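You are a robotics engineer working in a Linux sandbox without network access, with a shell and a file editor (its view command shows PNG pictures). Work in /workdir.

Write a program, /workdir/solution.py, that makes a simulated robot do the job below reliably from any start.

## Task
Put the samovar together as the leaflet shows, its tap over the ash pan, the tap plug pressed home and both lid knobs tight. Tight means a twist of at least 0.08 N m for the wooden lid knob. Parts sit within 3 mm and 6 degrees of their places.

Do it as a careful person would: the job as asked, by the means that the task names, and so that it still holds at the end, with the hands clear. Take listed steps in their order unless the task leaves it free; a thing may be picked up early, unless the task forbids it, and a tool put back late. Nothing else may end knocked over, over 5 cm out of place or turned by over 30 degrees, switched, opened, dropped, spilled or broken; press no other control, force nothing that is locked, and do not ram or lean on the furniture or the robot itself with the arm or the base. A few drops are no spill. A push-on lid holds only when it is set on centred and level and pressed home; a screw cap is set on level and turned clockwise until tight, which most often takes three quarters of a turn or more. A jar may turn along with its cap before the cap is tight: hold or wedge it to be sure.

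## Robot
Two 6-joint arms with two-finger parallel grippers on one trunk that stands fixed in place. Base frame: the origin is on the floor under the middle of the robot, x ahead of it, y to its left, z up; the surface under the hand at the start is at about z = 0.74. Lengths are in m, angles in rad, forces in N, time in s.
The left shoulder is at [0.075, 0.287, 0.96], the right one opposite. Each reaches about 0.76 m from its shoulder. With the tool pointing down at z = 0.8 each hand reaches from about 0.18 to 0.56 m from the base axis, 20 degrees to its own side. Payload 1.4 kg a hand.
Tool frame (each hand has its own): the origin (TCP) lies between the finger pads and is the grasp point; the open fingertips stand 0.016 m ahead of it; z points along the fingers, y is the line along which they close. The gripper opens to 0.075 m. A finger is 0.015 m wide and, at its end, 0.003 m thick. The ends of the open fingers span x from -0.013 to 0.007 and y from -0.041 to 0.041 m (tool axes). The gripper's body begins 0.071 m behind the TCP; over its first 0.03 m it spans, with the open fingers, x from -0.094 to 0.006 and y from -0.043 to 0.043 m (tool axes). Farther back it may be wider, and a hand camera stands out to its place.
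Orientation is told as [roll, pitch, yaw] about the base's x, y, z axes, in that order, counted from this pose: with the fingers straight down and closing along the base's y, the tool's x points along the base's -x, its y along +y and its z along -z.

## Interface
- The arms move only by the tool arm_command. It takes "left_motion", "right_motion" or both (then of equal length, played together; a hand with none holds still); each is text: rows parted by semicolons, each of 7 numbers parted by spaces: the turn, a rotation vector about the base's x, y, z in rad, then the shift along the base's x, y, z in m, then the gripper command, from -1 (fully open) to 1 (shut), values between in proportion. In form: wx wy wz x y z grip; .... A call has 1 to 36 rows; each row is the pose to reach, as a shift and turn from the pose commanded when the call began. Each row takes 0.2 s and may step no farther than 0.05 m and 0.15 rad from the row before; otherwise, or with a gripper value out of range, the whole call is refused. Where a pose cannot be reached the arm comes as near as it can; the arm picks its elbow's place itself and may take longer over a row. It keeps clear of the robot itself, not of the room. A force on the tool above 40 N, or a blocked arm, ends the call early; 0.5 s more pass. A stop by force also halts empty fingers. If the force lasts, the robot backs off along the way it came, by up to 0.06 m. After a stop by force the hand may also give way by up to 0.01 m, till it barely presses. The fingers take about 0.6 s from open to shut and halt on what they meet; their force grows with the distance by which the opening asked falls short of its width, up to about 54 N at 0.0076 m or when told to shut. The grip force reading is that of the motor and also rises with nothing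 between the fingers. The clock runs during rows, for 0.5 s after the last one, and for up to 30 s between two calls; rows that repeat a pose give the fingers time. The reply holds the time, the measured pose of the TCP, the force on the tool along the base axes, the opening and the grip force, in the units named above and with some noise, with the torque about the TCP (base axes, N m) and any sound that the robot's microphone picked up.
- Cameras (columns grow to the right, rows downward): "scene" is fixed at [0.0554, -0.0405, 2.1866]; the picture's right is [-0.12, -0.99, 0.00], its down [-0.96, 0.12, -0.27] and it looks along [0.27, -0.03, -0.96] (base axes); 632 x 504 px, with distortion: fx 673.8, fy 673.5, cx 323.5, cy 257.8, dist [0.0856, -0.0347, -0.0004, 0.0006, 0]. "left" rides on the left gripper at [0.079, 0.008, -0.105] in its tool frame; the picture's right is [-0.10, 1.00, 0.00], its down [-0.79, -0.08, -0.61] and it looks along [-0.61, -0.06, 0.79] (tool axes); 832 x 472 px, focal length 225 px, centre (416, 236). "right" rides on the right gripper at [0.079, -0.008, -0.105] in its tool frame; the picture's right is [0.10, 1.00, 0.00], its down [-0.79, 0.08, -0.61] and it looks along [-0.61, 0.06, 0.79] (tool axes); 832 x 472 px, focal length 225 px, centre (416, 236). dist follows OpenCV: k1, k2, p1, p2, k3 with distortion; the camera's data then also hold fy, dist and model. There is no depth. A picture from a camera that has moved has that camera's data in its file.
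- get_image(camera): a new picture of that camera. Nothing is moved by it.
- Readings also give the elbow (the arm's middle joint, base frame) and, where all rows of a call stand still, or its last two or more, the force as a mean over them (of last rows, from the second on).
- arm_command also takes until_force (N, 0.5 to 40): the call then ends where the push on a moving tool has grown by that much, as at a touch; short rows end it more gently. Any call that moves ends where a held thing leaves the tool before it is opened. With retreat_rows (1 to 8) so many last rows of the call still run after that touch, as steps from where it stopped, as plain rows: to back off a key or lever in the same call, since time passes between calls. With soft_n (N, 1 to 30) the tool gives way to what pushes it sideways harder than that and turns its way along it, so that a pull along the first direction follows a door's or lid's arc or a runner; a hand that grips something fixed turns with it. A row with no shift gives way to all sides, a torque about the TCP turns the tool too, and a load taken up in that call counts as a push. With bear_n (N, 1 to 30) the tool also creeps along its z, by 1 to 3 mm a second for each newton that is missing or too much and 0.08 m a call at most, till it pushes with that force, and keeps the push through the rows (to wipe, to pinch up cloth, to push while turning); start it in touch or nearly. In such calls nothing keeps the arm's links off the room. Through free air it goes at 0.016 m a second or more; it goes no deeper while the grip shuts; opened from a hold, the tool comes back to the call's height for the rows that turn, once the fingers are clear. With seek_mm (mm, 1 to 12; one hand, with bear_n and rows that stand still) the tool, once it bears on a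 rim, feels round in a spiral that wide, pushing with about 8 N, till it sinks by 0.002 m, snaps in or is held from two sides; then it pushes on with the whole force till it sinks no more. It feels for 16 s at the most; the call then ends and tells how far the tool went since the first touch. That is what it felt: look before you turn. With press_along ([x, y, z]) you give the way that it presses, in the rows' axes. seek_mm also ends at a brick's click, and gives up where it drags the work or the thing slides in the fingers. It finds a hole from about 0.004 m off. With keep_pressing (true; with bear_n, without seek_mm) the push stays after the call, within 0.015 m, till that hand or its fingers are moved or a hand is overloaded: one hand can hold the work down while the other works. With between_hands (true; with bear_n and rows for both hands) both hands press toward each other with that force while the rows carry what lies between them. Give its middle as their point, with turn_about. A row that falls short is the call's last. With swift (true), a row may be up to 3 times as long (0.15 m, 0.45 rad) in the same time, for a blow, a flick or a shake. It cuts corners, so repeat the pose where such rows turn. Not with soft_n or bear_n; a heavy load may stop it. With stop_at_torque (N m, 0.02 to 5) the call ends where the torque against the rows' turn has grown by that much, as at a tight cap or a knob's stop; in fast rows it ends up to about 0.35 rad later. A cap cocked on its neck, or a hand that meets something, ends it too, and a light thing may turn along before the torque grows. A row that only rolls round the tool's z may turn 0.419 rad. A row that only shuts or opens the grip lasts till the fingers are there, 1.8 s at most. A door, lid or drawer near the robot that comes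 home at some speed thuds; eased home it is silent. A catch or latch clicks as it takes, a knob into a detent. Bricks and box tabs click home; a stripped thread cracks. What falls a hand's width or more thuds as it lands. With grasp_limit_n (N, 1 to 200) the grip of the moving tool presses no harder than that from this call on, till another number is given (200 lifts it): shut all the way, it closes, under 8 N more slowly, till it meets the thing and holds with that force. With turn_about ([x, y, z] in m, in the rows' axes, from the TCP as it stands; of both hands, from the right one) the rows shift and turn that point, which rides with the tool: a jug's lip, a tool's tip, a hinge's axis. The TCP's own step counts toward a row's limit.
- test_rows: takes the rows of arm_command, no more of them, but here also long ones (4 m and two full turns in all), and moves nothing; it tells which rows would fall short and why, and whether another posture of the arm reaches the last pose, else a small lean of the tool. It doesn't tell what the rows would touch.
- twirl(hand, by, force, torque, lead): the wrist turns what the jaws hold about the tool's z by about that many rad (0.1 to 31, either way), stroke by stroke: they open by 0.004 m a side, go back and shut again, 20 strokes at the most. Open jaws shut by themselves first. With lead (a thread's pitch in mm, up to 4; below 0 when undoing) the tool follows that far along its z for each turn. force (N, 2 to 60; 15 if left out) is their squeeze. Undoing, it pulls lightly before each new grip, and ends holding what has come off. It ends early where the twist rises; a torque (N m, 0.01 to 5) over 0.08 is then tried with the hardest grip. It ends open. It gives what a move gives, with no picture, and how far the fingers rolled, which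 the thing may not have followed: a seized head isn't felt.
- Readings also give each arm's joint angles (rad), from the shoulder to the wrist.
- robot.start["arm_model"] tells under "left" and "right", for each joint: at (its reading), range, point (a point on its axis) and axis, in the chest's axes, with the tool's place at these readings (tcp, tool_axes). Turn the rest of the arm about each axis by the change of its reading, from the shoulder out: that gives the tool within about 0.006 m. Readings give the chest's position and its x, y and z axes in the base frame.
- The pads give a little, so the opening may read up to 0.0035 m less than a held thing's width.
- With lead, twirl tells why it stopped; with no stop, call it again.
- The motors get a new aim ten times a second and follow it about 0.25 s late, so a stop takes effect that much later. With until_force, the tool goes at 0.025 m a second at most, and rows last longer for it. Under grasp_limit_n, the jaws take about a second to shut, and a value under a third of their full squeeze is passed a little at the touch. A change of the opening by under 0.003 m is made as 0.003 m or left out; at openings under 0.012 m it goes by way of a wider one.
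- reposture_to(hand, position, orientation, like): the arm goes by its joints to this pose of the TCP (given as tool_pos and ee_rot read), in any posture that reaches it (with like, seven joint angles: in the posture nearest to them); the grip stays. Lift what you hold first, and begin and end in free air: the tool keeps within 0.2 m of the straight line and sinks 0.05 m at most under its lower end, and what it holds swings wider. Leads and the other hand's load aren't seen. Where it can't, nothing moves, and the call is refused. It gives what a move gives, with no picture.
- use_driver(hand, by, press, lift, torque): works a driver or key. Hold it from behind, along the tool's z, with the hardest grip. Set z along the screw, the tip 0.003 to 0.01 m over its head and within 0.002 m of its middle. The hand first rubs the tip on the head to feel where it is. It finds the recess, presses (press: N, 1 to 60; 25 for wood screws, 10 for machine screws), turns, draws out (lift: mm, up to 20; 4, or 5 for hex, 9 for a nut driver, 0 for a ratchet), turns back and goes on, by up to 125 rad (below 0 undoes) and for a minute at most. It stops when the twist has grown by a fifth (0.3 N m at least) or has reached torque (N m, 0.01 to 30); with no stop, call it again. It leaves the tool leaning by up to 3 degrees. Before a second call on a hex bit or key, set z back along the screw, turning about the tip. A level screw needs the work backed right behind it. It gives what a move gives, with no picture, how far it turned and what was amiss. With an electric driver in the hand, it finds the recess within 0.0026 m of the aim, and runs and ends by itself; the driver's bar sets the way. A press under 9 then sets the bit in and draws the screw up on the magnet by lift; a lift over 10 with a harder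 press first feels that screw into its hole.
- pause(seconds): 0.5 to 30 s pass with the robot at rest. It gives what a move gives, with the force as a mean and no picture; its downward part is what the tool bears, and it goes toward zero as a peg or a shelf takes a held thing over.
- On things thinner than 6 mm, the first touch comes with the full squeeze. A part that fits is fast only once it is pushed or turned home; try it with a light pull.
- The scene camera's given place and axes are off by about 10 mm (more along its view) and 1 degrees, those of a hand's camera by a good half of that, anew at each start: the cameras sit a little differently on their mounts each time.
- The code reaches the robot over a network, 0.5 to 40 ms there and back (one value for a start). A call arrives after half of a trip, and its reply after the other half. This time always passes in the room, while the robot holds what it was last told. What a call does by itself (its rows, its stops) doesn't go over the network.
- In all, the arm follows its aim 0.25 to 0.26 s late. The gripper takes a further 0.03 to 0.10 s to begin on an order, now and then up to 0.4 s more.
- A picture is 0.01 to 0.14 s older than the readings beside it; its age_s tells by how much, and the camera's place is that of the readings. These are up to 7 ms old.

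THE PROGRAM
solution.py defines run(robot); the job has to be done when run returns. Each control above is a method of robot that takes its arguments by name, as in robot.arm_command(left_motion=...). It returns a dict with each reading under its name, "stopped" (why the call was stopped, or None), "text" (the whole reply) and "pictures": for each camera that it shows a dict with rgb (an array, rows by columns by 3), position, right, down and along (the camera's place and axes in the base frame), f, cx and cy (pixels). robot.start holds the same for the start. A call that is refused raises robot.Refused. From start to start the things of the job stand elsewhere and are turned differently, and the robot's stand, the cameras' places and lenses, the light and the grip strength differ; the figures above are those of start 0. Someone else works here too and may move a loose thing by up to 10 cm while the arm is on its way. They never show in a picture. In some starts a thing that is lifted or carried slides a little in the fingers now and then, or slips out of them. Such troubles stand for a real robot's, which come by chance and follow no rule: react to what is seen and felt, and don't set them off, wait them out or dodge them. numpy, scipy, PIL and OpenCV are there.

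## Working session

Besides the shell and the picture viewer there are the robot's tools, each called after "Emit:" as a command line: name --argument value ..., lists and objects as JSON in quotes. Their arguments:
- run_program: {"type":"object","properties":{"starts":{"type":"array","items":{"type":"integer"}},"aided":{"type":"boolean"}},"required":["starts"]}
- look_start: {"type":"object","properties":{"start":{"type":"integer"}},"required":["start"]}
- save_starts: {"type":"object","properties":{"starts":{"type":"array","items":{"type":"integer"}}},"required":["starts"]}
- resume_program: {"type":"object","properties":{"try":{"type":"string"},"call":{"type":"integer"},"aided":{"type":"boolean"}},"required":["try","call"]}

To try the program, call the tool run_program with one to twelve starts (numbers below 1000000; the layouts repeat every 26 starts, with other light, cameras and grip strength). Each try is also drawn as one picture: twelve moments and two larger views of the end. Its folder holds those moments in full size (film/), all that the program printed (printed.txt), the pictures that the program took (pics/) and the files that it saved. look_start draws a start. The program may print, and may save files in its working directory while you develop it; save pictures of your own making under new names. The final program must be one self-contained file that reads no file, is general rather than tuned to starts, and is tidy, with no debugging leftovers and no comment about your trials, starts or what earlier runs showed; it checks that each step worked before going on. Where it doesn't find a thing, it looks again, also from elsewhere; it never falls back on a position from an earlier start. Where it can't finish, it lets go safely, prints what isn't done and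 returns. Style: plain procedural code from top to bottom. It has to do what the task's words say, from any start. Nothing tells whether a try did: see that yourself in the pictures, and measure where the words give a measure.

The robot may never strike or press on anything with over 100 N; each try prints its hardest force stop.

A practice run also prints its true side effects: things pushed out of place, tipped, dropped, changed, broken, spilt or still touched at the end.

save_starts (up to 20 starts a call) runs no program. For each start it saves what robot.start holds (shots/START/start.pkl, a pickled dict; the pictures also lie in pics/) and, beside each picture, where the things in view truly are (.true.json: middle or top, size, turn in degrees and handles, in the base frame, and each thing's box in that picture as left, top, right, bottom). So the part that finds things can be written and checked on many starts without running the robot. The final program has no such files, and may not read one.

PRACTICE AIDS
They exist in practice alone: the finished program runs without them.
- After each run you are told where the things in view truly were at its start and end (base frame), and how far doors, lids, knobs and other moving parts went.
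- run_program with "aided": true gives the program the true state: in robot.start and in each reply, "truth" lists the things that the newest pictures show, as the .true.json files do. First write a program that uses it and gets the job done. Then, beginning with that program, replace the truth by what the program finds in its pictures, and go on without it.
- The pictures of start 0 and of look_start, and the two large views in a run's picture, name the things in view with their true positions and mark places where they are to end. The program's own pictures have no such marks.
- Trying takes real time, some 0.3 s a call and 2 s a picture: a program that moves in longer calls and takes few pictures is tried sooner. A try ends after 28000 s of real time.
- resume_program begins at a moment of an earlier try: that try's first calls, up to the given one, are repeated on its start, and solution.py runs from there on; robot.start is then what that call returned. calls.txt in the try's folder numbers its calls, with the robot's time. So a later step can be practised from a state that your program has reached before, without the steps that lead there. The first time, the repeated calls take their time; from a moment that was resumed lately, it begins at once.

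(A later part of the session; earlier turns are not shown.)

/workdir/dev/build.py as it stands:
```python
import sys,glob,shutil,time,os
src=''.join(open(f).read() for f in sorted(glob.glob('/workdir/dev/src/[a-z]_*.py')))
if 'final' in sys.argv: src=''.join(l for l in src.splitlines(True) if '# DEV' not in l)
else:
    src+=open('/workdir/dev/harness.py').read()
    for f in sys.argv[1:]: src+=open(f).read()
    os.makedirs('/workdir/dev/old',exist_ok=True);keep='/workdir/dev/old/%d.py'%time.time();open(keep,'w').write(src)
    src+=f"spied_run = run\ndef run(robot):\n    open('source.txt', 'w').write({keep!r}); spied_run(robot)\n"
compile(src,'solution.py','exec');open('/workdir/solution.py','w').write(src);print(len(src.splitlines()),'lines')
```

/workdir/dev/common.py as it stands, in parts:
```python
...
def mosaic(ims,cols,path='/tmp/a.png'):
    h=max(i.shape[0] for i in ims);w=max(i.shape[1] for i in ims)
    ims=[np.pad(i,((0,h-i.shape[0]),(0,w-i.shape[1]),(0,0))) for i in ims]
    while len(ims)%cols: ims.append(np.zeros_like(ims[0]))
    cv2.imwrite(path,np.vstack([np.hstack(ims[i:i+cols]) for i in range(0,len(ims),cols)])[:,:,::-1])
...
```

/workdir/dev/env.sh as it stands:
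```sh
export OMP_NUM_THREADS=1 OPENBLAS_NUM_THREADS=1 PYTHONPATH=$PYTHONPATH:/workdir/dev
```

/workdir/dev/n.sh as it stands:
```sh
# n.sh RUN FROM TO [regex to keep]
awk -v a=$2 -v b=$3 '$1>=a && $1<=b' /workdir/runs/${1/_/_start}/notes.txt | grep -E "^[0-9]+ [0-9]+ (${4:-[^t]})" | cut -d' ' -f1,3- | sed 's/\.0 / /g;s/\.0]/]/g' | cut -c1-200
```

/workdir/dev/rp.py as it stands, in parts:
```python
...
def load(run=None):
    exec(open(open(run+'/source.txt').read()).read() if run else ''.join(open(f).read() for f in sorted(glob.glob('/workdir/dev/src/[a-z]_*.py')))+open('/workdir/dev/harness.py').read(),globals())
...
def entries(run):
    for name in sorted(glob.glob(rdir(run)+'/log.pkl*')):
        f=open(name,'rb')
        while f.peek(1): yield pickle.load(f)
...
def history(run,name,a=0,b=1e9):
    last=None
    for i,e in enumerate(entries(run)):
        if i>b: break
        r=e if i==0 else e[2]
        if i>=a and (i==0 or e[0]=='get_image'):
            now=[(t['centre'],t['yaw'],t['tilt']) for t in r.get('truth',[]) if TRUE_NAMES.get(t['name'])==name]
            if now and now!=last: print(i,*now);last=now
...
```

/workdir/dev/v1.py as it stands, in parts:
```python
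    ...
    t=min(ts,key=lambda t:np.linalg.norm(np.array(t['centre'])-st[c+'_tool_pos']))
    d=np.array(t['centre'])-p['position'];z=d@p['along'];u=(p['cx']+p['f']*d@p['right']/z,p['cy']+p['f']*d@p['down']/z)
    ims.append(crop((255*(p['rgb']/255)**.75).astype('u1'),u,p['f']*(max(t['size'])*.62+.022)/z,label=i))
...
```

```bash
cd /workdir/dev; cat harness.py; cat drop.py drop1.py; cat mock.sh
```

```text
# ======== development harness
import pickle, os, time, sys, glob, traceback
np.set_printoptions(precision=1, suppress=True, linewidth=200, formatter={'float': lambda x: '%.1f' % x})
cv2.setNumThreads(1)
DEV = SimpleNamespace(out=None, n=0, t=0, truth={}, log=[], cpu=time.process_time())
TRUE_NAMES = {'samovar firebox': 'firebox', 'ash pan': 'pan', 'fire grate': 'grate', 'brass boiler': 'boiler', 'boiler lid': 'lid', 'teapot crown': 'crown', 'enamel teapot': 'teapot', 'tea strainer': 'strainer', 'enamel teapot lid': 'cap', 'tap plug': 'plug', 'wooden lid knob': 'knob', 'key block': 'block'}
def note(*a):
    DEV.out.write('%d %.0f ' % (DEV.n, DEV.t) + ' '.join('%.2f' % x if isinstance(x, (float, np.floating)) else str(x) for x in a) + '\n'); DEV.out.flush()
def true_pose(t):
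    n = TRUE_NAMES[t['name']]
    return shift(*t['centre'][:2], t['foot_top_z'][0]) @ spin(np.radians(t['yaw'])) @ shift(*{'boiler': [0, .026, 0], 'teapot': [.0007, 0, 0]}.get(n, [0, 0, 0]))
def keep_truth(r):
    new = {}
    for t in r.get('truth') or []:
        if t['name'] in TRUE_NAMES: new.setdefault(TRUE_NAMES[t['name']], []).append(t)
    if len(new.get('knob', [])) == 1 and 'knob' in DEV.truth:
        far = max(DEV.truth['knob'], key=lambda t: norm(np.subtract(t['centre'], new['knob'][0]['centre'])))
        if norm(np.subtract(far['centre'], new['knob'][0]['centre'])) > .02: new['knob'].append(far)
    DEV.truth.update(new); DEV.fresh = new
def true_of(name):
    return min(DEV.truth[name.split()[0]], key=lambda t: norm((true_pose(t) - where(name))[:3, 3]))
def compare():
    E = {n: np.r_[(where(n) - true_pose(true_of(n)))[:2, 3] * 1000, np.degrees(wrap(yaw_of(where(n)) - yaw_of(true_pose(true_of(n))), SHAPES[n].period or 1e-9))] for n in S.parent if n.split()[0] in DEV.truth}
    A = np.array([[[1, 0, -where(n)[1, 3]], [0, 1, where(n)[0, 3]]] for n in E]); b = np.array([e[:2] for e in E.values()]); w = np.ones(len(E))
    for _ in range(20):
        x = np.linalg.lstsq((A * w[:, None, None]).reshape(-1, 3), (b * w[:, None]).ravel(), rcond=None)[0]; r = norm(b - A @ x, axis=1); w = 1 / np.sqrt(1 + r * r / 4)
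    s = 'gauge %s median %.1f ' % (x, np.median(r)) + ' '.join('%s(%.0fmm %.0fdeg)' % (n, d, E[n][2]) for n, d in zip(E, r) if d > 4 or abs(E[n][2]) > 5) + ' missing %s' % [n for n in SHAPES if n not in S.parent]
    note('compare', s); print(s)
def versus(name, parent):
    if name.split()[0] in DEV.truth and parent in DEV.truth:
        a, b = inv(true_pose(true_of(parent))) @ true_pose(true_of(name)), inv(where(parent)) @ where(name)
        if not SHAPES[parent].period: a = spin(yaw_of(true_pose(true_of(parent))) - yaw_of(where(parent))) @ a
        note('versus', name, 'true', a[:3, 3] * 1000, 'yaw %.0f tilt %.0f' % (np.degrees(yaw_of(a)), true_of(name)['tilt']), 'mine', b[:3, 3] * 1000, np.degrees(rvec(b)))
def tell(*names, camera=None):
    if camera and getattr(DEV, 'chatty', 0): S.robot.get_image(camera=camera)
    if not camera or getattr(DEV, 'chatty', 0): note('TRUE', *['%s %s yaw %.0f tilt %.0f;' % (n, true_pose(true_of(n))[:3, 3] * 1000 - [0, 0, 740], true_of(n)['yaw'], true_of(n)['tilt']) for n in names if n.split()[0] in DEV.fresh])
def checkpoint(label):
    if not getattr(DEV, 'replay', 0): pickle.dump({k: v for k, v in vars(S).items() if k not in ('robot', 'view', 'views')}, open('state_%d.pkl' % DEV.n, 'wb'))
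    note('CHECKPOINT', label)
def verdict():
    out = []
    for n in S.done[1:]:
        p = STEPS[n].parent; P = true_pose(true_of(p))
        if p == 'crown': P = shift(*P[:3, 3]) @ spin(yaw_of(true_pose(true_of('boiler'))))
        if p == 'lid': P = P @ spin(np.pi * (abs(wrap(yaw_of(P) - yaw_of(where('lid')))) > 1.57))
        a = inv(P @ STEPS[n].seat) @ true_pose(true_of(n)); d = norm(a[:3, 3]) * 1000; y = np.degrees(wrap(yaw_of(a), SHAPES[n].period or 1e-9)); t = true_of(n)['tilt']
        note('VERDICT', n, a[:3, 3] * 1000, y, t)
        if d > 2.3 or abs(y) > 3.5 or t > 2: out.append('%s %s %.0fdeg tilt%.0f' % (n, a[:3, 3] * 1000, y, t))
    print('done', len(S.done), 'off:', *out)
class Spy:
    def __init__(s, robot):
        s.r = robot; s.start = robot.start; s.Refused = robot.Refused; keep_truth(robot.start)
        s.f = open('log.pkl', 'wb'); pickle.dump(dict(robot.start), s.f)
    def __getattr__(s, k):
        def call(**kw):
            DEV.n += 1
            if s.f.tell() > 3e7: s.f.close(); s.f = open('log.pkl.%04d' % DEV.n, 'wb')
            try: r = getattr(s.r, k)(**kw)
            except s.Refused as e:
                note('REFUSED', k, e); pickle.dump((k, kw, str(e)), s.f); raise
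            DEV.t = r.get('time', DEV.t); DEV.last = r
            if k == 'get_image': keep_truth(r)
            elif k == 'test_rows': 'body' in r['text'] and note('REPLY test body')
            elif r['stopped'] or 'reach' in r['text'] or any('sound' in x or 'hear' in x for x in r): note('REPLY', k, r['stopped'], [l for l in r['text'].split('\n') if not l.startswith(('left_', 'right_', 'chest', 'time'))])
            pickle.dump((k, kw, {**r, 'pictures': {c: {**p, 'rgb': cv2.imencode('.png', p['rgb'], [cv2.IMWRITE_PNG_COMPRESSION, 1])[1]} for c, p in r['pictures'].items()}}), s.f); s.f.flush()
            return r
        return call
plain_run = run
def run(robot):
    DEV.out = open('notes.txt', 'w')
    try: plain_run(Spy(robot))
    except Trouble as e: print('TROUBLE', e)
    except Exception: print(traceback.format_exc()[-120:]); note(traceback.format_exc())
    try: verdict()
    except Exception: print(traceback.format_exc()[-200:])
    print('calls', DEV.n, 'time', DEV.t, 'cpu %.0f' % (time.process_time() - DEV.cpu))

real_pick = pick
def pick(hand, name, way):
    real_pick(hand, name, way)
    if name in DEV.to_drop:
        DEV.to_drop.remove(name); DEV.troubles = 0; rng = DEV.rng
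        spots, costs = free_spots(name); c = costs + 2 * np.abs(spots[:, 0, 3] - .43) + np.abs(np.abs(spots[:, 1, 3]) - .3) * .5
        N = 30000; i = rng.integers(len(spots), size=N); z = rng.uniform(.03, .14, N)
        tools = shift(spots[i, 0, 3], spots[i, 1, 3], TABLE + z) @ spin(rng.uniform(-3.2, 3.2, N)) @ spin(-rng.uniform(-1.7, 1.8, N), (0, 1, 0)) @ DOWN
        q = joints_for(hand, tools); want = np.radians(rng.uniform(110, 150) if name in ('cap', 'grate') else rng.uniform(65, 150) if name != 'plug' else rng.uniform(20, 50))
        cost = 3 * c[i] + 3 * np.abs(tilt_of(tools @ S.offset[name]) - want) + 15 * z + np.where((leeway(q) > .08) & (q[:, 2] > -.9), 0, np.inf)
        best = np.argsort(cost)[:600]; k = best[np.argmax(clearance(hand, q[best], OPEN) > .012)]
        travel(hand, q[k]); note('DROP', name, np.degrees(tilt_of(where(name))), where(name)[:3, 3] * 100)
        set_grip(hand, OPEN); S.drive[hand].carry = 0; held = S.offset[name]; del S.parent[name]
        follow(hand, line_to(hand, shift(z=.05) @ where(hand))); set_grip(hand, 0); S.parent[name] = hand
        raise Trouble('test drop')
real_find_again = find_again
def find_again(name):
    try: real_find_again(name)
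    finally: DEV.fresh = DEV.truth; t = true_of(name); note('FOUND', name, 'tilt %.0f' % np.degrees(tilt_of(where(name))), apply(where(name), SHAPES[name].middle)[0] * 1000, 'true', t['tilt'], t['centre'])
def plain_run(robot):
    key = int(sum(robot.start['left_tool_pos']) * 1e4 + sum(robot.start['right_tool_pos']) * 1e4); DEV.rng = np.random.default_rng(key)
    begin(robot); survey(); blocking = choose_site()
    sets = [['teapot', 'knob 1'], ['crown', 'cap', 'knob 2'], ['strainer', 'grate', 'teapot'], ['plug']]
    DEV.to_drop = list(sets[key % 4]); print(DEV.to_drop)
    if DEV.to_drop == ['plug']:
        for name in blocking: persist(name, aside=True)
        for name in ['firebox', 'boiler', 'plug']: persist(name); S.done.append(name)
    else:
        for name in list(DEV.to_drop):
            try:
                persist(name, aside=True)
                for _ in range(3):
                    if tilt_of(where(name)) > TIPPED: persist(name, aside=True)
            except (Trouble, AssertionError) as e: print('FAILED', name, e); S.missed[name] = 0; DEV.troubles = 0
            print(name, 'tilt', true_of(name)['tilt'])
(python mock.py $(seq 0 2 25) > /tmp/d0.txt 2>&1 & python mock.py $(seq 1 2 25) > /tmp/d1.txt 2>&1; wait); cat /tmp/d0.txt /tmp/d1.txt
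```

```bash
cd /workdir/dev; . env.sh; nproc; free -g | head -2; df -h /workdir | tail -1; python build.py; ls ../runs | tr '\n' ' ' | tail -c 700
```

```text
1
               total        used        free      shared  buff/cache   available
Mem:               3           0           2           0           1           3
/dev/vda        252G  6.5G   75G   8% /
2245 lines
t4 017_start0 018_start0 019_start0 019_start3 020_start0 021_start0 022_start14 022_start5 023_start14 023_start5 024_start14 024_start5 025_start5 026_start1 026_start10 026_start14 026_start8 027_start1 027_start13 027_start14 027_start2 028_start1 028_start13 028_start14 028_start2 029_start0 029_start11 029_start12 029_start18 029_start19 029_start2 029_start24 029_start25 029_start3 029_start4 029_start5 029_start9 030_start0 030_start15 030_start16 030_start17 030_start20 030_start21 030_start22 030_start23 030_start24 030_start36 030_start6 030_start7 031_start0 031_start1 031_start13 031_start17 031_start2 031_start3 031_start4 031_start5 031_start6 031_start7 031_start8 031_start9 
```

```bash
cd /workdir/dev; ./n.sh 031_7 0 9999 'DROP|FOUND|righting|grip|TROUBLE|steer|find|REPLY' | tail -60
```

```text
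162 TROUBLE test drop
169 find block [35.9 37.3] [36.1 37.4] tilt 0 toward 0 0.59 2
169 find block [80 -20.3] [80.1 -20.3] tilt 0 toward 0 0.10 1
169 find block [26.6 4.3] [26.6 4.3] tilt 0 toward 0 0.00 0
169 find plug [36.1 37.4] [35.6 37.3] tilt 0 toward 0 0.17 2
169 find plug [33.2 -2.2] [33.2 -2.2] tilt 93 toward -90 0.00 0
169 find plug [24.5 -7.6] [24.5 -7.6] tilt 93 toward -90 0.00 0
169 find plug [34.7 23.6] [36.8 17.7] tilt 93 toward 177 0.01 1
171 find block [35.9 37.3] [36.1 37.4] tilt 0 toward 0 0.61 3
171 find block [80 -20] [81 -20.8] tilt 0 toward 0 0.13 1
171 find block [26.6 4.3] [26.6 4.3] tilt 0 toward 0 0.00 0
171 find plug [36.1 37.4] [35 37.6] tilt 0 toward 0 0.14 3
171 find plug [33.2 -2.2] [33.2 -2.2] tilt 93 toward -90 0.00 0
171 find plug [42.2 37.4] [41.1 35.2] tilt 93 toward -20 0.32 3
171 find plug [34.7 23.6] [36.9 17.8] tilt 93 toward 177 0.02 1
171 FOUND plug tilt 93 [434.9 343.5 745.2] true 78 [0.442, 0.334, 0.751]
171 righting plug 0.82 left 26.00 85.00 hand tilt 8.00 [1 57 -16 55 -4 22] False
175 TROUBLE the plug has been moved
180 find block [35.9 37.3] [36.1 37.4] tilt 0 toward 0 0.59 2
180 find block [30.8 3.4] [30.8 3.4] tilt 0 toward 0 0.00 0
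180 find block [28.4 -27.5] [28.4 -27.5] tilt 0 toward 0 0.00 0
180 find plug [36.1 37.4] [35.9 36.7] tilt 0 toward 0 0.16 2
180 find plug [42.2 37.4] [41.2 35.4] tilt 93 toward -27 0.31 2
180 find plug [29.9 22.1] [25.9 18.2] tilt 93 toward -10 0.02 1
180 find plug [29.9 29.9] [33.2 26.2] tilt 93 toward 178 0.00 1
180 FOUND plug tilt 93 [434.3 343.2 745.2] true 78 [0.442, 0.334, 0.751]
180 righting plug 2.84 left 26.00 75.00 hand tilt 18.00 [-2 67 -32 70 -9 25] False
184 steer left [0.2 -0.1 -2.2] [-0.1 0 -0.4] 0.76
186 steer left [2.1 -0.7 -2.1] [0.1 -0.3 -0.6] 2.05
187 steer left [2.2 -1.2 -1.6] [-0.3 -0.4 -0.3] 2.03
188 steer left [1.9 -0.9 -2.2] [-0.4 -0.3 -0.2] 2.08
190 grip plug 5.10 26.00 50.10
190 TROUBLE the fingers missed the plug
194 righting plug 5.46 left 26.00 85.00 hand tilt 7.93 [-1 55 -12 53 -5 30] False
198 steer left [0.8 0.4 -0.4] [0 -0 -0.5] 0.37
200 steer left [1.1 0.1 -0.9] [0 -0.1 -0.3] 0.99
201 grip plug 5.10 26.00 50.00
201 TROUBLE the fingers missed the plug
205 righting plug 7.34 left 26.00 75.00 hand tilt 17.67 [-3 65 -28 68 -9 29] False
209 steer left [0.3 -1.1 -0.5] [-0.2 -0.2 -0.5] 0.53
211 steer left [4.4 -1.4 -1.9] [-0.2 -0.9 -0.2] 3.43
212 steer left [4.1 -1 -2.4] [-0.3 -0.8 0.1] 3.32
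213 steer left [2.8 -1.4 -1.7] [-0.6 -0.5 0.3] 2.48
215 grip plug 5.10 26.00 49.50
215 TROUBLE the fingers missed the plug
219 righting plug 10.07 left 26.00 85.00 hand tilt 7.51 [-1 54 -10 52 -5 33] False
223 steer left [3.3 0.3 -0.4] [0.1 -0.4 -0.6] 1.18
224 steer left [-0.1 0 1.7] [0.1 0.2 0.3] 0.62
226 steer left [-1.1 -0.3 -1.1] [-0.1 0.2 -0.1] 1.07
227 steer left [-0.6 -1.3 -1.3] [-0.1 0.1 -0.2] 1.27
228 steer left [-0.8 -0.6 -1.3] [-0.2 0.2 -0.1] 1.08
230 grip plug 5.10 26.00 50.40
230 TROUBLE the fingers missed the plug
234 righting plug 11.90 left 26.00 75.00 hand tilt 17.34 [-3 64 -26 66 -10 31] False
238 steer left [1.1 0 -0.8] [-0 -0.2 -0.5] 0.52
240 steer left [1.1 -0.6 -1.6] [-0 -0.1 0.2] 1.38
241 steer left [1.6 -1 -1.7] [-0.3 -0.2 0.3] 1.71
242 steer left [1.8 -0.8 -1.4] [-0.3 -0.3 0.4] 1.62
244 grip plug 5.10 26.00 49.80
244 TROUBLE the fingers missed the plug
```

```bash
cd /workdir/dev; . env.sh; cat rp.py; cat src/e_find.py; sed -n 1,140p src/b_shapes.py
```

```text
"""replay: exec(open('rp.py').read()); replay(run, stop=call number, cur=True for the current sources)"""
import glob,pickle,io,sys,os
NOTES=os.environ.get('NOTES','/tmp/notes.txt')
class Halt(BaseException): pass
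def load(run=None):
    exec(open(open(run+'/source.txt').read()).read() if run else ''.join(open(f).read() for f in sorted(glob.glob('/workdir/dev/src/[a-z]_*.py')))+open('/workdir/dev/harness.py').read(),globals())
def rdir(run): return sorted(glob.glob('/workdir/runs/'+run.replace('_','_start')))[-1]
def entries(run):
    for name in sorted(glob.glob(rdir(run)+'/log.pkl*')):
        f=open(name,'rb')
        while f.peek(1): yield pickle.load(f)
class Fake:
    class Refused(Exception): pass
    def __init__(s,run,stop): s.it=entries(run);s.start=next(s.it);s.stop=stop;keep_truth(s.start)
    def __getattr__(s,k):
        def call(**kw):
            if DEV.n>=s.stop: raise Halt
            DEV.n+=1;k0,kw0,r=next(s.it,(None,)*3)
            if k0!=k or kw0.get('camera')!=kw.get('camera') or set(kw0)!=set(kw): print('diverged at',DEV.n,k0,k);raise Halt
            if isinstance(r,str): raise s.Refused(r)
            for p in r['pictures'].values(): p['rgb']=cv2.imdecode(p['rgb'],1);DEV.rgb=p['rgb'];DEV.cam=kw.get('camera')
            DEV.t=r.get('time',DEV.t);DEV.last=r
            if k=='get_image': keep_truth(r)
            return r
        return call
def replay(run,stop=1e9,cur=False,hook=None):
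    load(None if cur else rdir(run));DEV.replay=1;DEV.out=open(NOTES,'w')
    if hook: hook()
    try: plain_run(Fake(run,stop))
    except Halt: pass
def drawn(view,name=None,half=None,size=480,lines=True,label=''):
    rgb=(255*(np.clip(view.fine,0,255)/255)**.7).astype('u1');W=inv(camera_frame(view.arm)[0])
    if name:
        p=apply(W@where(name),SHAPES[name].middle)[0];c=project(p);half=half or FOCAL*SHAPES[name].radius/norm(p)*1.7+15;s=size/2/half;dim=(size,size)
    else: c=CENTRE;s=1;dim=(832,472)
    o=(np.array(dim)-1)/2;im=cv2.warpAffine(rgb,np.c_[np.eye(2)*s,o-s*c],dim,flags=cv2.INTER_CUBIC)
    for n in S.parent if lines else ():
        T=W@where(n)
        for u in (edge_pixels(outline(view,SHAPES[n],T,neighbours(view,n,T))[0],T)[0]-c)*s+o: cv2.circle(im,tuple(np.round(u).astype(int).tolist()),int(s>2.5),(255,0,0) if n==name or not name else (0,255,255),-1)
    im=im[::-1,::-1].copy();cv2.putText(im,str(label),(4,18),0,.6,(255,255,0),2);return im
from common import mosaic,plot
def state(run,n,cur=True):
    load(None if cur else rdir(run));DEV.replay=1;DEV.out=open(NOTES,'w');vars(S).update(pickle.load(open(rdir(run)+'/state_%d.pkl'%n,'rb')),view={})
def gallery(run,name,calls,size=420,cols=3,cur=False,**kw):
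    ims=[]
    def hook():
        global track
        t0=track
        def track(view,names=None):
            s=t0(view,names)
            if DEV.n in calls and len(ims)<len(calls): ims.append(drawn(view,name if isinstance(name,str) else name[calls.index(DEV.n)],size=size,label=DEV.n,**kw))
            return s
    replay(run,max(calls),cur,hook,first=min(calls)-1);mosaic(ims,cols)
def replay(run,stop=1e9,cur=False,hook=None,first=0):
    global begin,survey,compare,choose_site
    load(None if cur else rdir(run));DEV.replay=1;DEV.out=open(NOTES,'w')
    ns=sorted(int(f.split('_')[-1][:-4]) for f in glob.glob(rdir(run)+'/state_*.pkl'))
    resumed='def survey(): pass' in open(open(rdir(run)+'/source.txt').read()).read()
    fake=Fake(run,stop);DEV.n=ns[0] if resumed else 0
    ok=[n for n in ns if n<=max(first,DEV.n) and (lambda s:s['focus']==list(STEPS)[min(len(s['done']),11)])(pickle.load(open(rdir(run)+'/state_%d.pkl'%n,'rb')))]
    if ok:
        while DEV.n<ok[-1]:
            e=next(fake.it);DEV.n+=1
            if e[0]=='get_image': keep_truth(e[2])
        def begin(robot): vars(S).update(pickle.load(open(rdir(run)+'/state_%d.pkl'%ok[-1],'rb')),robot=robot,view={})
        survey=compare=lambda:None;choose_site=lambda:[]
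    if hook: hook()
    try: plain_run(fake)
    except Halt: pass
    except Trouble as e: print(e)
def gallery(run,name,calls,size=400,cols=4,cur=False,**kw):
    ims=[]
    def hook():
        global look
        l0=look
        def look(*hands,**k):
            s=l0(*hands,**k)
            if DEV.n in calls:
                for h in hands: ims.append(drawn(S.view[h],name if isinstance(name,str) else name[calls.index(DEV.n)],size=size,label='%d %s'%(DEV.n,h),**kw))
            return s
    replay(run,max(calls),cur,hook,first=min(calls)-1);mosaic(ims,cols)
def mkstate(run,n):
    replay(run,n,first=n-1);pickle.dump({k: v for k, v in vars(S).items() if k not in ('robot', 'view', 'views')}, open(rdir(run)+'/mid_%d.pkl' % n, 'wb'))

def history(run,name,a=0,b=1e9):
    last=None
    for i,e in enumerate(entries(run)):
        if i>b: break
        r=e if i==0 else e[2]
        if i>=a and (i==0 or e[0]=='get_image'):
            now=[(t['centre'],t['yaw'],t['tilt']) for t in r.get('truth',[]) if TRUE_NAMES.get(t['name'])==name]
            if now and now!=last: print(i,*now);last=now
def rel(run,name,parent,a,b):
    for i,e in enumerate(entries(run)):
        if i>b: break
        if i and e[0]=='get_image':
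            keep_truth(e[2])
            if i>=a and name in DEV.fresh:
                P=true_pose(DEV.truth[parent][0]);print(i,e[1]['camera'][0],*[str((inv(P)@true_pose(t))[:3,3]*1000)+' %.0f %.0f'%(np.degrees(yaw_of(inv(P)@true_pose(t))),t['tilt']) for t in DEV.truth[name]],P[:2,3]*1000,DEV.truth[parent][0]['yaw'])
# ---------------------------------------------------------------- finding the parts

GRID = np.mgrid[0.14:0.88:0.003, -0.68:0.72:0.003].transpose(1, 2, 0)
# The tilts (degrees) at which a part that has fallen over comes to rest.
RESTS = {"grate": (144, 180), "plug": (93,), "knob 1": (82, 180), "knob 2": (82, 180), "crown": (80, 180),
         "teapot": (50, 120, 180), "strainer": (79, 180), "cap": (138, 180)}


def standing(across, turn, wobble=0.002):
    """The doubt about a part that rests on something level."""
    return [across, across, 0.0002 + wobble / 80, wobble, wobble, turn]


def grounded(name, T):
    """Turns of a part about its middle, each at the height at which it then rests on a top at z = 0."""
    points = SHAPES[name].edges[:, :3]
    T = T @ shift(z=-SHAPES[name].height / 2)
    return shift(z=points[:, 2].min() - apply(T, points)[..., 2].min(-1)) @ T


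def disc_sum(image, radius):
    reach = int(radius / 3)
    return cv2.filter2D(image, -1, np.float32(np.hypot(*np.mgrid[-reach:reach + 1, -reach:reach + 1]) <= radius / 3))


def tone_map(views, tone, height):
    """How much each place of the grid, at this height over the table, shows a tone, and how well it is seen."""
    total, weight = np.zeros((2, *GRID.shape[:2]), np.float32)
    for view in views:
        p = apply(inv(camera_frame(view.arm)[0]), np.insert(GRID, 2, TABLE + height / 1000, 2))
        uv = project(p)
        sharpness = in_sight(view, uv) / np.maximum(np.einsum("...i,...i", p, p), 0.08) ** 2
        total += sharpness * likeness(view, uv, TONE[tone])
        weight += sharpness
    return total / (weight + 0.5), weight / (weight + 0.5)


def find_edge(views):
    """How far ahead of the robot the table begins."""
    green, seen = tone_map(views, "table", 0)
    rows = (green - 0.4 * seen - 0.01)[GRID[:, 0, 0] < 0.34][:, np.abs(GRID[0, :, 1]) < 0.4]
    return GRID[np.cumsum(rows.sum(1)).argmin() + 1, 0, 0]


def blobs(views, tone, radius, height):
    """Places on the table with a patch of this tone and size, the likeliest first."""
    patch = tone_map(views, tone, height)[0] * (GRID[..., 0] > S.edge - 0.005)
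    inner, outer = (disc_sum(patch, r) for r in (radius, 1.35 * radius + 6))
    score = (inner - 0.8 * (outer - inner)) / (np.pi * radius ** 2 / 9)
    peaks = (score == cv2.dilate(score, np.ones((11, 11)))) & (score > 0.1)
    return GRID[peaks][np.argsort(-score[peaks])]


def gap_to(name, points):
    """How far points are from the bulk of a part."""
    p = apply(inv(where(name)), points)[..., None, :]
    bulk = SHAPES[name].bulk
    aside = norm(np.maximum(np.abs(p[..., :2] - bulk[:, 2:4]) - bulk[:, 4:], 0), axis=-1) - bulk[:, 0]
    above = np.maximum(p[..., 2] - bulk[:, 1], -p[..., 2])
    return (np.hypot(np.maximum(aside, 0), np.maximum(above, 0)) + np.minimum(np.maximum(aside, above), 0)).min(-1)


def slot_turn(fits):
    """The quarter turn of the firebox that brings its slot, darker than the wall beside it, to the front."""
    turns, evidence = np.radians([0, 90, -90, 180]), np.array([0.01, 0, 0, 0])
    x, z = np.mgrid[-.052:.052:53j, .025:.035:6j].reshape(2, -1)
    for (view, T), (i, turn) in product(fits, enumerate(turns)):
        points = apply(T @ spin(turn), np.c_[x, np.full(len(x), -0.06), z])
        facing = unit(points.mean(0)) @ (T @ spin(turn))[:3, 1]
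        shown = in_sight(view, project(points)) & (cast(neighbours(view, "firebox", T), points)[0] > 1)
        if facing > 0.15 and shown.mean() > 0.75:
            light = np.log((sample(view.fine, project(points)) * view.gain).mean(1) + 10)
            darker = np.percentile(light[shown & (np.abs(x) > 0.037)], 25) - np.percentile(light[shown & (np.abs(x) < 0.031)], 15)
            evidence[i] += min(facing, 0.6) * (np.clip(darker, 0, 0.6) - 0.2)
    note("turn", "slot", evidence * 10)  # DEV
    return turns[evidence.argmax()]


def best_turn(name, fits, turns=None):
    """The turn about its own axis with which a part, and any knobs on it, go best with these pictures and poses."""
    if name == "firebox":
        return slot_turn(fits)
    period = SHAPES[name].period
    if turns is None:
        turns = np.arange(0, period, period / 72)
    marks = {name: np.eye(4), **{knob: S.offset[knob] for knob in KNOBS if S.parent.get(knob) == name}}
    evidence = np.zeros(len(turns))
    for (view, T), (mark, offset) in product(fits, marks.items()):
        others = neighbours(view, mark, T @ offset)
        for i, U in enumerate(T @ spin(turns) @ offset):
            edges, step, weight = outline(view, SHAPES[mark], U, others)
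            uv, normal, _ = edge_pixels(edges, U)
            evidence[i] += (edge_offsets(view, uv, normal, step, 1.0)[1] - np.where(step.any(1), 0.25, 0.1)) @ weight
    note("turn", name, np.degrees(turns[evidence.argmax()]), evidence.max() - evidence[np.abs(turns).argmin()], np.sort(evidence[(evidence >= np.roll(evidence, 1)) & (evidence >= np.roll(evidence, -1))] - evidence.max())[::-1][1:4])  # DEV
    return wrap(turns[(evidence - np.abs(wrap(turns, period))).argmax()], period)


def examine(views, name, T, spread):
    """Fits a part near T in the pictures that show that place best. Gives a score, the pose and the fits."""
    cameras = [camera_frame(view.arm)[0] for view in views]
    worth = np.array([colour_match(view, name, inv(C) @ T)[1] ** 2 / max(norm((C - T)[:3, 3]), 0.25)
                      for view, C in zip(views, cameras)])
    scores, fits = [], []
    for i in np.argsort(-worth)[:5]:
        if worth[i] > max(0.8, 0.5 * worth.max()):
            declare(name, "table", T, spread)
            fitted = fit_part(views[i], name, *expect(views[i], name)[:2])
            del S.parent[name]
            if fitted:
                scores.append(fitted.score * colour_match(views[i], name, fitted.T)[0])
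                fits.append((views[i], fitted.T))
                if scores[-1] == max(scores):
                    found = cameras[i] @ fitted.T
                    T = shift(*found[:2, 3], T[2, 3]) @ spin(yaw_of(found @ inv(T))) @ pose(T[:3, :3])
    return np.mean(scores or 0), T, fits


def match(views, name, T, least):
    """The best fit of a part that rests near T with that tilt, facing any way."""
    form, leans = SHAPES[name], TIPPED < tilt_of(T) < 3
    wobble = 0.06 if leans else 0.002
    score, best, fits = examine(views, name, T, standing(0.004 + form.radius / 12, 0.001))
    if fits and (leans or name in ("firebox", "pan", "plug")):
        middle = shift(*apply(T, form.middle)[0])
        turns = spin(np.arange(0, np.pi / 2 if name == "firebox" else 2 * np.pi, np.pi / 12))
        tries = [examine([fits[0][0]], name, U, standing(0.008, 0.1, wobble))
                 for U in middle @ turns @ inv(middle) @ T @ shift(y=-form.bulk[0, 3])]
        tries.sort(key=lambda t: -t[0])
        score, best, fits = max((examine(views, name, t[1], standing(0.004, 0.05, wobble)) for t in tries[:3]), key=lambda t: t[0])
    if form.period and name not in ("pan", "plug") and score > least / 2:
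        score, best, fits = examine(views, name, best @ spin(best_turn(name, fits)), standing(0.004, 0.05, wobble))
    note("find", name, T[:2, 3] * 100, best[:2, 3] * 100, "tilt %.0f toward %.0f" % (np.degrees(tilt_of(best)), np.degrees(np.arctan2(best[1, 2], best[0, 2]))), score, len(fits))  # DEV
    return score, best, fits


def find(views, name, least, fallen=False):
    """Searches pictures for a part that stands on the table, or may have fallen over, and declares it if it is there."""
    form = SHAPES[name]
    known = dict(S.parent), dict(S.offset)
    S.parent = {other: parent for other, parent in S.parent.items() if not rides_on(other, name)}
    found = [(0, None, None)]
    for tilt in 0, *RESTS.get(name, ()) * fallen:
        rest = grounded(name, spin(np.radians(tilt), (1, 0, 0)))
        tone, radius, height = form.blob
        if name == "plug" and not tilt:
            poses = [where("block") @ shift(z=0.004)] if "block" in S.parent else []
        else:
            poses = [shift(*xy, TABLE) @ rest
                     for xy in blobs(views, tone, radius, 1200 * apply(rest, form.middle)[0, 2] if tilt else height)
                     if all(gap_to(other, np.array([[*xy, TABLE + 0.003]]))[0] > 0.003 for other in S.parent)]
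        for rank, T in enumerate(poses[:3 if tilt else 8]):
            if rank < (1 if tilt else 3) or max(f[0] for f in found) < 0.45:
                found.append(match(views, name, T, least))
    score, T, fits = max(found, key=lambda f: f[0])
    S.parent, S.offset = known
    if score > least:
        S.missed[name] = 0
        if name == "plug" and tilt_of(T) < TIPPED:
            declare(name, "block", shift(z=0.004) @ spin(yaw_of(inv(where("block")) @ T)), [.0004, .0004, .0003, .015, .015, .2])
        else:
            declare(name, "table", T, standing(0.004, 0.05, 0.06 if TIPPED < tilt_of(T) < 3 else 0.002))
    return score > least


# ---------------------------------------------------------------- the parts' shapes (mm)

# Mean and spread of each tone in lightness, redness and yellowness.
PALETTE = {
    "table": (5.04, -.30, .05, .22, .05, .04), "mirror": (4.65, -.24, .05, .30, .09, .05),
    "steel": (5.25, -.07, .00, .35, .06, .06), "grey": (4.75, -.06, .04, .40, .10, .08),
    "iron": (4.40, .00, .05, .25, .08, .06), "black": (4.00, -.04, .01, .30, .14, .11),
    "brass": (4.65, .19, .60, .28, .13, .15), "bronze": (4.15, .28, .55, .30, .20, .16),
    "blue": (4.80, -.52, -.32, .28, .13, .10), "navy": (4.25, -.52, -.33, .30, .15, .12),
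    "brown": (4.50, .21, .19, .28, .12, .07), "wood": (4.90, .23, .33, .25, .09, .08)}
TONE = {name: i for i, name in enumerate(PALETTE)}
TINT, TINT_SPREAD = np.hsplit(np.float32(list(PALETTE.values())), 2)


def stations(length):
    count = int(np.clip(length / 0.0013, 1, 28 + length / 0.005))
    return (np.arange(count) + 0.5) / count


def lathe(outline, at=(0, 0, 0), axis=(0, 0, 1)):
    """A turned shape from words: tones and radius,height pairs, with ~ at a soft corner.

    A row of its edges holds a point, the edge's run there, both faces' normals and whether it is sharp.
    """
    corners, sharp, tones = [], [], []
    for word in outline.split():
        if word in TONE:
            tone = TONE[word]
        else:
            corners.append([float(v) / 1000 for v in word.rstrip("~").split(",")])
            sharp.append(not word.endswith("~"))
            tones.append(tone)
    at, up = np.array(at) / 1000, unit(np.array(axis, float))
    spoke = unit(np.cross([0.31, 0.95, 0.02], up))
    runs = np.diff(corners, axis=0)
    faces = unit(runs[:, ::-1] * [1, -1])
    edges, cones = [], []
    for i, (r, z) in enumerate(corners):
        if r > 0:
            out = rot(np.outer(2 * np.pi * stations(2 * np.pi * r), up)) @ spoke
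            a, b = faces[max(i - 1, 0)], faces[min(i, len(faces) - 1)]
            edges.append(np.c_[at + r * out + z * up, np.cross(up, out) * 2 * np.pi * r / len(out),
                               a[0] * out + a[1] * up, b[0] * out + b[1] * up, np.full(len(out), sharp[i])])
    out, before, after = (rot(np.outer((np.arange(60) + d) * np.pi / 30, up)) @ spoke for d in (0, -0.5, 0.5))
    for (r, z), (dr, dz), n, tone in zip(corners, runs, faces, tones[1:]):
        cones.append([*(at + z * up), *(up if dz >= 0 else -up), max(abs(dz), 2e-5), r, dr, tone])
        along = stations(np.hypot(dr, dz)) if abs(dz) > max(0.0005, 0.2 * abs(dr)) else []
        edges += [np.c_[at + (r + s * dr) * out + (z + s * dz) * up, (dr * out + dz * up) / len(along),
                        n[0] * before + n[1] * up, n[0] * after + n[1] * up, np.zeros(60)] for s in along]
    return SimpleNamespace(edges=np.vstack(edges), cones=np.array(cones), solids=[])


def rod(tone, a, b, r):
    return lathe(f"{tone} {r},0~ {r},{norm(np.subtract(b, a))}~", a, np.subtract(b, a))


def solid(top, side, corners):
    """A convex shape, with one tone on top and one on its sides."""
    hull = ConvexHull(np.array(list(corners)) / 1000)
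    seams = {tuple(sorted(np.delete(hull.simplices[i], k))): [i, j]
             for i, row in enumerate(hull.neighbors) for k, j in enumerate(row)}
    edges = []
    for ends, faces in seams.items():
        (a, b), (n, m) = hull.points[list(ends)], hull.equations[faces, :3]
        along = stations(norm(b - a)) if n @ m < 0.999 else []
        edges += [[*(a + s * (b - a)), *((b - a) / len(along)), *n, *m, n @ m < 0.5] for s in along]
    planes = np.unique(hull.equations.round(7), axis=0)
    tones = np.where(planes[:, 2] > 0.5, TONE[top], TONE[side])
    return SimpleNamespace(edges=np.array(edges), cones=np.zeros((0, 10)), solids=[np.c_[planes, tones]])


def box(top, side, xs, ys, zs):
    return solid(top, side, product(xs, ys, zs))


def shape(pieces, bulk, blob, period=0.0):
    """Joins pieces. bulk: rounded boxes (radius, top, x, y, half x, half y) for keeping clear.

    blob: tone, radius and height of the patch that it makes from afar. period: the turn after which
    it looks the same, or 0 if it is round. The front, with slot, handle and tap, is at -y.
    """
    edges = np.vstack([p.edges for p in pieces])
    _, sparse = np.unique((edges[:, :3] / 0.02).round(), axis=0, return_index=True)
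    height = edges[:, 2].max()
    return SimpleNamespace(
        edges=edges, cones=np.vstack([p.cones for p in pieces]), solids=[s for p in pieces for s in p.solids],
        points=edges[sparse, :3], middle=np.array([[0, 0, height / 2]]), height=height,
        radius=norm(edges[:, :3] - [0, 0, height / 2], axis=1).max(),
        bulk=np.array([(*b, 0, 0, 0, 0)[:6] for b in bulk]) / 1000, blob=blob, period=period)


SHAPES = {
    "lid": shape(
        [lathe("brass 62,0~ 62,7~ 69.1,8 69.1,9.9~ 26.9,10.5 26.9,22 22.9,22 bronze 22.9,8"),
         *[lathe("steel 2.3,10 2.3,16.2~ 0,16.2", (x, 0, 0)) for x in (-56, 56)]],
        [(69, 11), (27, 22), (3, 17, -56), (3, 17, 56)], ("brass", 69, 10), np.pi),
    "firebox": shape(
        [box("iron", "iron", (-60, 60), (-60, 60), (10.5, 44)), box("black", "black", (-33, 33), (-60.1, -55), (15, 38.5)),
         lathe("iron 34.2,44 34.2,56 steel 30.3,56 iron 30.3,44.1 20.6,44.1 black 0,44.1")],
        [(6, 44, 0, 0, 55, 55), (34, 51)], ("iron", 66, 38), 2 * np.pi),
    "teapot": shape(
        [lathe("navy 24,0 24,8~ blue 31.3,13~ 40.5,20~ 44.3,27~ 44.7,35~ 44.1,43~ 42.3,50~ 37.6,57~ 26.8,65.6 26.8,77 "
               "23.6,77 navy 23.6,65 black 40,40~ 0,8"),
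         rod("black", (-38, 0, 58), (-63.5, 0, 60.6), 4), rod("black", (-71.5, 0, 53.6), (-72, 0, 36), 4),
         rod("black", (-44, 0, 28), (-61.5, 0, 29), 4), rod("blue", (44, 0, 31.7), (55, 0, 38.3), 6.8),
         rod("blue", (60, 0, 42), (63, 0, 57), 5.1), rod("blue", (68, 0, 63.3), (76, 0, 68), 4)],
        [(45, 56), (35, 63), (27, 77), (6, 65, -55, 0, 16), (6, 72, 62, 0, 11)], ("blue", 45, 40), 2 * np.pi),
    "boiler": shape(
        [lathe("bronze 40,0 40,22.4 brass 68,51.3 68,134.7 64.5,134.7 bronze 64.5,54~ 38,28~ 22,28~"),
         lathe("grey 22,28~ 22,172 steel 17.4,172 black 17.4,60~ 0,60"),
         lathe("bronze 0,44.8 10.8,44.8 10.8,67.4 brass 5.9,67.4 bronze 5.9,50~ 0,50", (0, -93.8, 0)),
         rod("brass", (0, -68, 58.5), (0, -82.8, 58.5), 5), rod("brass", (0, -104.8, 58.5), (0, -117, 52.3), 4),
         rod("brass", (0, -116, 52), (0, -117.3, 42), 4),
         *[rod("brown", (x, -15, 112.3), (x, 15, 112.3), 6.2) for x in (-94.8, 94.8)],
         *[rod("brass", (s * 64, y, 108.2), (s * 91.8, y, 112.3), 2.7) for s in (-1, 1) for y in (-24.8, 24.8)]],
        [(69, 135), (22, 172), (9, 119, 0, 0, 92, 19), (11, 68, 0, -97, 0, 16)], ("brass", 70, 90), 2 * np.pi),
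    "pan": shape(
        [box("steel", "grey", (-30, 30), (-36, 60), (1, 2)), box("steel", "grey", (-30.7, 30.7), (58.4, 60.8), (1, 19.6)),
         *[box("steel", "grey", (s * 28.3, s * 30.7), (-37, 60.8), (1, 19.6)) for s in (-1, 1)],
         box("steel", "grey", (-30.7, 30.7), (-36.5, -34.1), (1, 19.6)),
         box("steel", "grey", (-35.6, 35.6), (-40.1, -37.2), (0, 24)),
         box("brown", "brown", (-8.5, 8.5), (-60.2, -40.1), (7.5, 19.2))],
        [(5, 20, 0, 11, 26, 45), (3, 24, 0, -38.5, 33), (5, 19, 0, -50, 4, 6)], ("steel", 44, 12), 2 * np.pi),
    "grate": shape([lathe("black 28,0 28,5 iron 5.8,5 black 5.8,21 iron 0,21")], [(28, 5), (6, 21)], ("iron", 28, 5)),
    "cap": shape([lathe("navy 17,0 17,6~ blue 26.6,6.5 26.6,9.7~ 6.7,16 black 6.7,27.8 iron 5.5,29~ 0,29")],
                 [(27, 13), (7, 29)], ("blue", 27, 12)),
    "block": shape([lathe("wood 22,0 22,16 6.2,16 black 6.2,4~")], [(22, 16)], ("wood", 22, 14)),
    "crown": shape([lathe("mirror 25.4,0 25.4,22~ 30,24.4 30,38 steel 26.8,38 grey 26.8,28~ steel 18.7,28 mirror 18.7,25~")],
                   [(30, 38)], ("steel", 30, 34)),
    "strainer": shape([lathe("mirror 21.5,0 21.5,30~ 27.6,32.4 27.6,33 steel 19.5,33 grey 19.5,2~ 0,2")],
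                      [(28, 33)], ("steel", 28, 33)),
    "plug": shape(
        [lathe("brass 0,0 5.3,0 5.3,23.7 0,23.7"),
         solid("brass", "brass", [(s * x, y, z) for s in (-1, 1) for y in (-2.75, 2.75)
                                  for x, z in ((5.9, 26), (13, 36.3), (13, 39.3), (1.8, 50))])],
        [(6, 24), (3, 50, 0, 0, 10)], ("brass", 11, 32), np.pi),
    "knob 1": shape([lathe("brown 0,0 8.5,0 11.9,13.3~ 11.9,19 9.2,22~ 0,22")], [(12, 22)], ("brown", 13, 15))}
SHAPES["knob 2"] = SHAPES["knob 1"]
```

```bash
cd /workdir/dev; . env.sh; cat > /tmp/a.py <<'E'
exec(open('rp.py').read());load()
history('031_7','plug',150,250)
ims=[]
for i,e in enumerate(entries('031_7')):
    if i and e[0]=='get_image' and i in range(169,214):
        p=list(e[2]['pictures'].values())[0];rgb=cv2.imdecode(p['rgb'],1)
        b=[t for t in e[2]['truth'] if t['name']=='tap plug']
        if b and len(ims)<12:
            print(i,b[0]) if len(ims)==0 else 0
            c=np.array(b[0]['centre'])-p['position'];u=416+225*(c@p['right'])/(c@p['along']);v=236+225*(c@p['down'])/(c@p['along'])
            s=400/(225*.16/norm(c)+30)
            im=cv2.warpAffine((255*(rgb/255)**.7).astype('u1'),np.array([[s,0,200-s*u],[0,s,200-s*v]]),(400,400),flags=cv2.INTER_CUBIC)[::-1,::-1].copy();cv2.putText(im,str(i),(4,18),0,.6,(255,255,0),2);ims.append(im)
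mosaic(ims,4)
E
python /tmp/a.py
```

```text
150 ([0.37, 0.37, 0.769], -61.0, 0)
156 ([0.37, 0.37, 0.769], -62.0, 0)
158 ([0.371, 0.37, 0.804], -62.0, 0)
167 ([0.442, 0.334, 0.751], -36.0, 78)
196 ([0.443, 0.336, 0.751], -31.0, 78)
207 ([0.443, 0.336, 0.751], -32.0, 78)
221 ([0.444, 0.337, 0.751], -34.0, 78)
236 ([0.444, 0.337, 0.751], -35.0, 78)
169 {'name': 'tap plug', 'centre': [0.442, 0.334, 0.751], 'size': [0.027, 0.011, 0.05], 'yaw': -36.0, 'tilt': 78, 'foot_top_z': [0.732, 0.769]}
```

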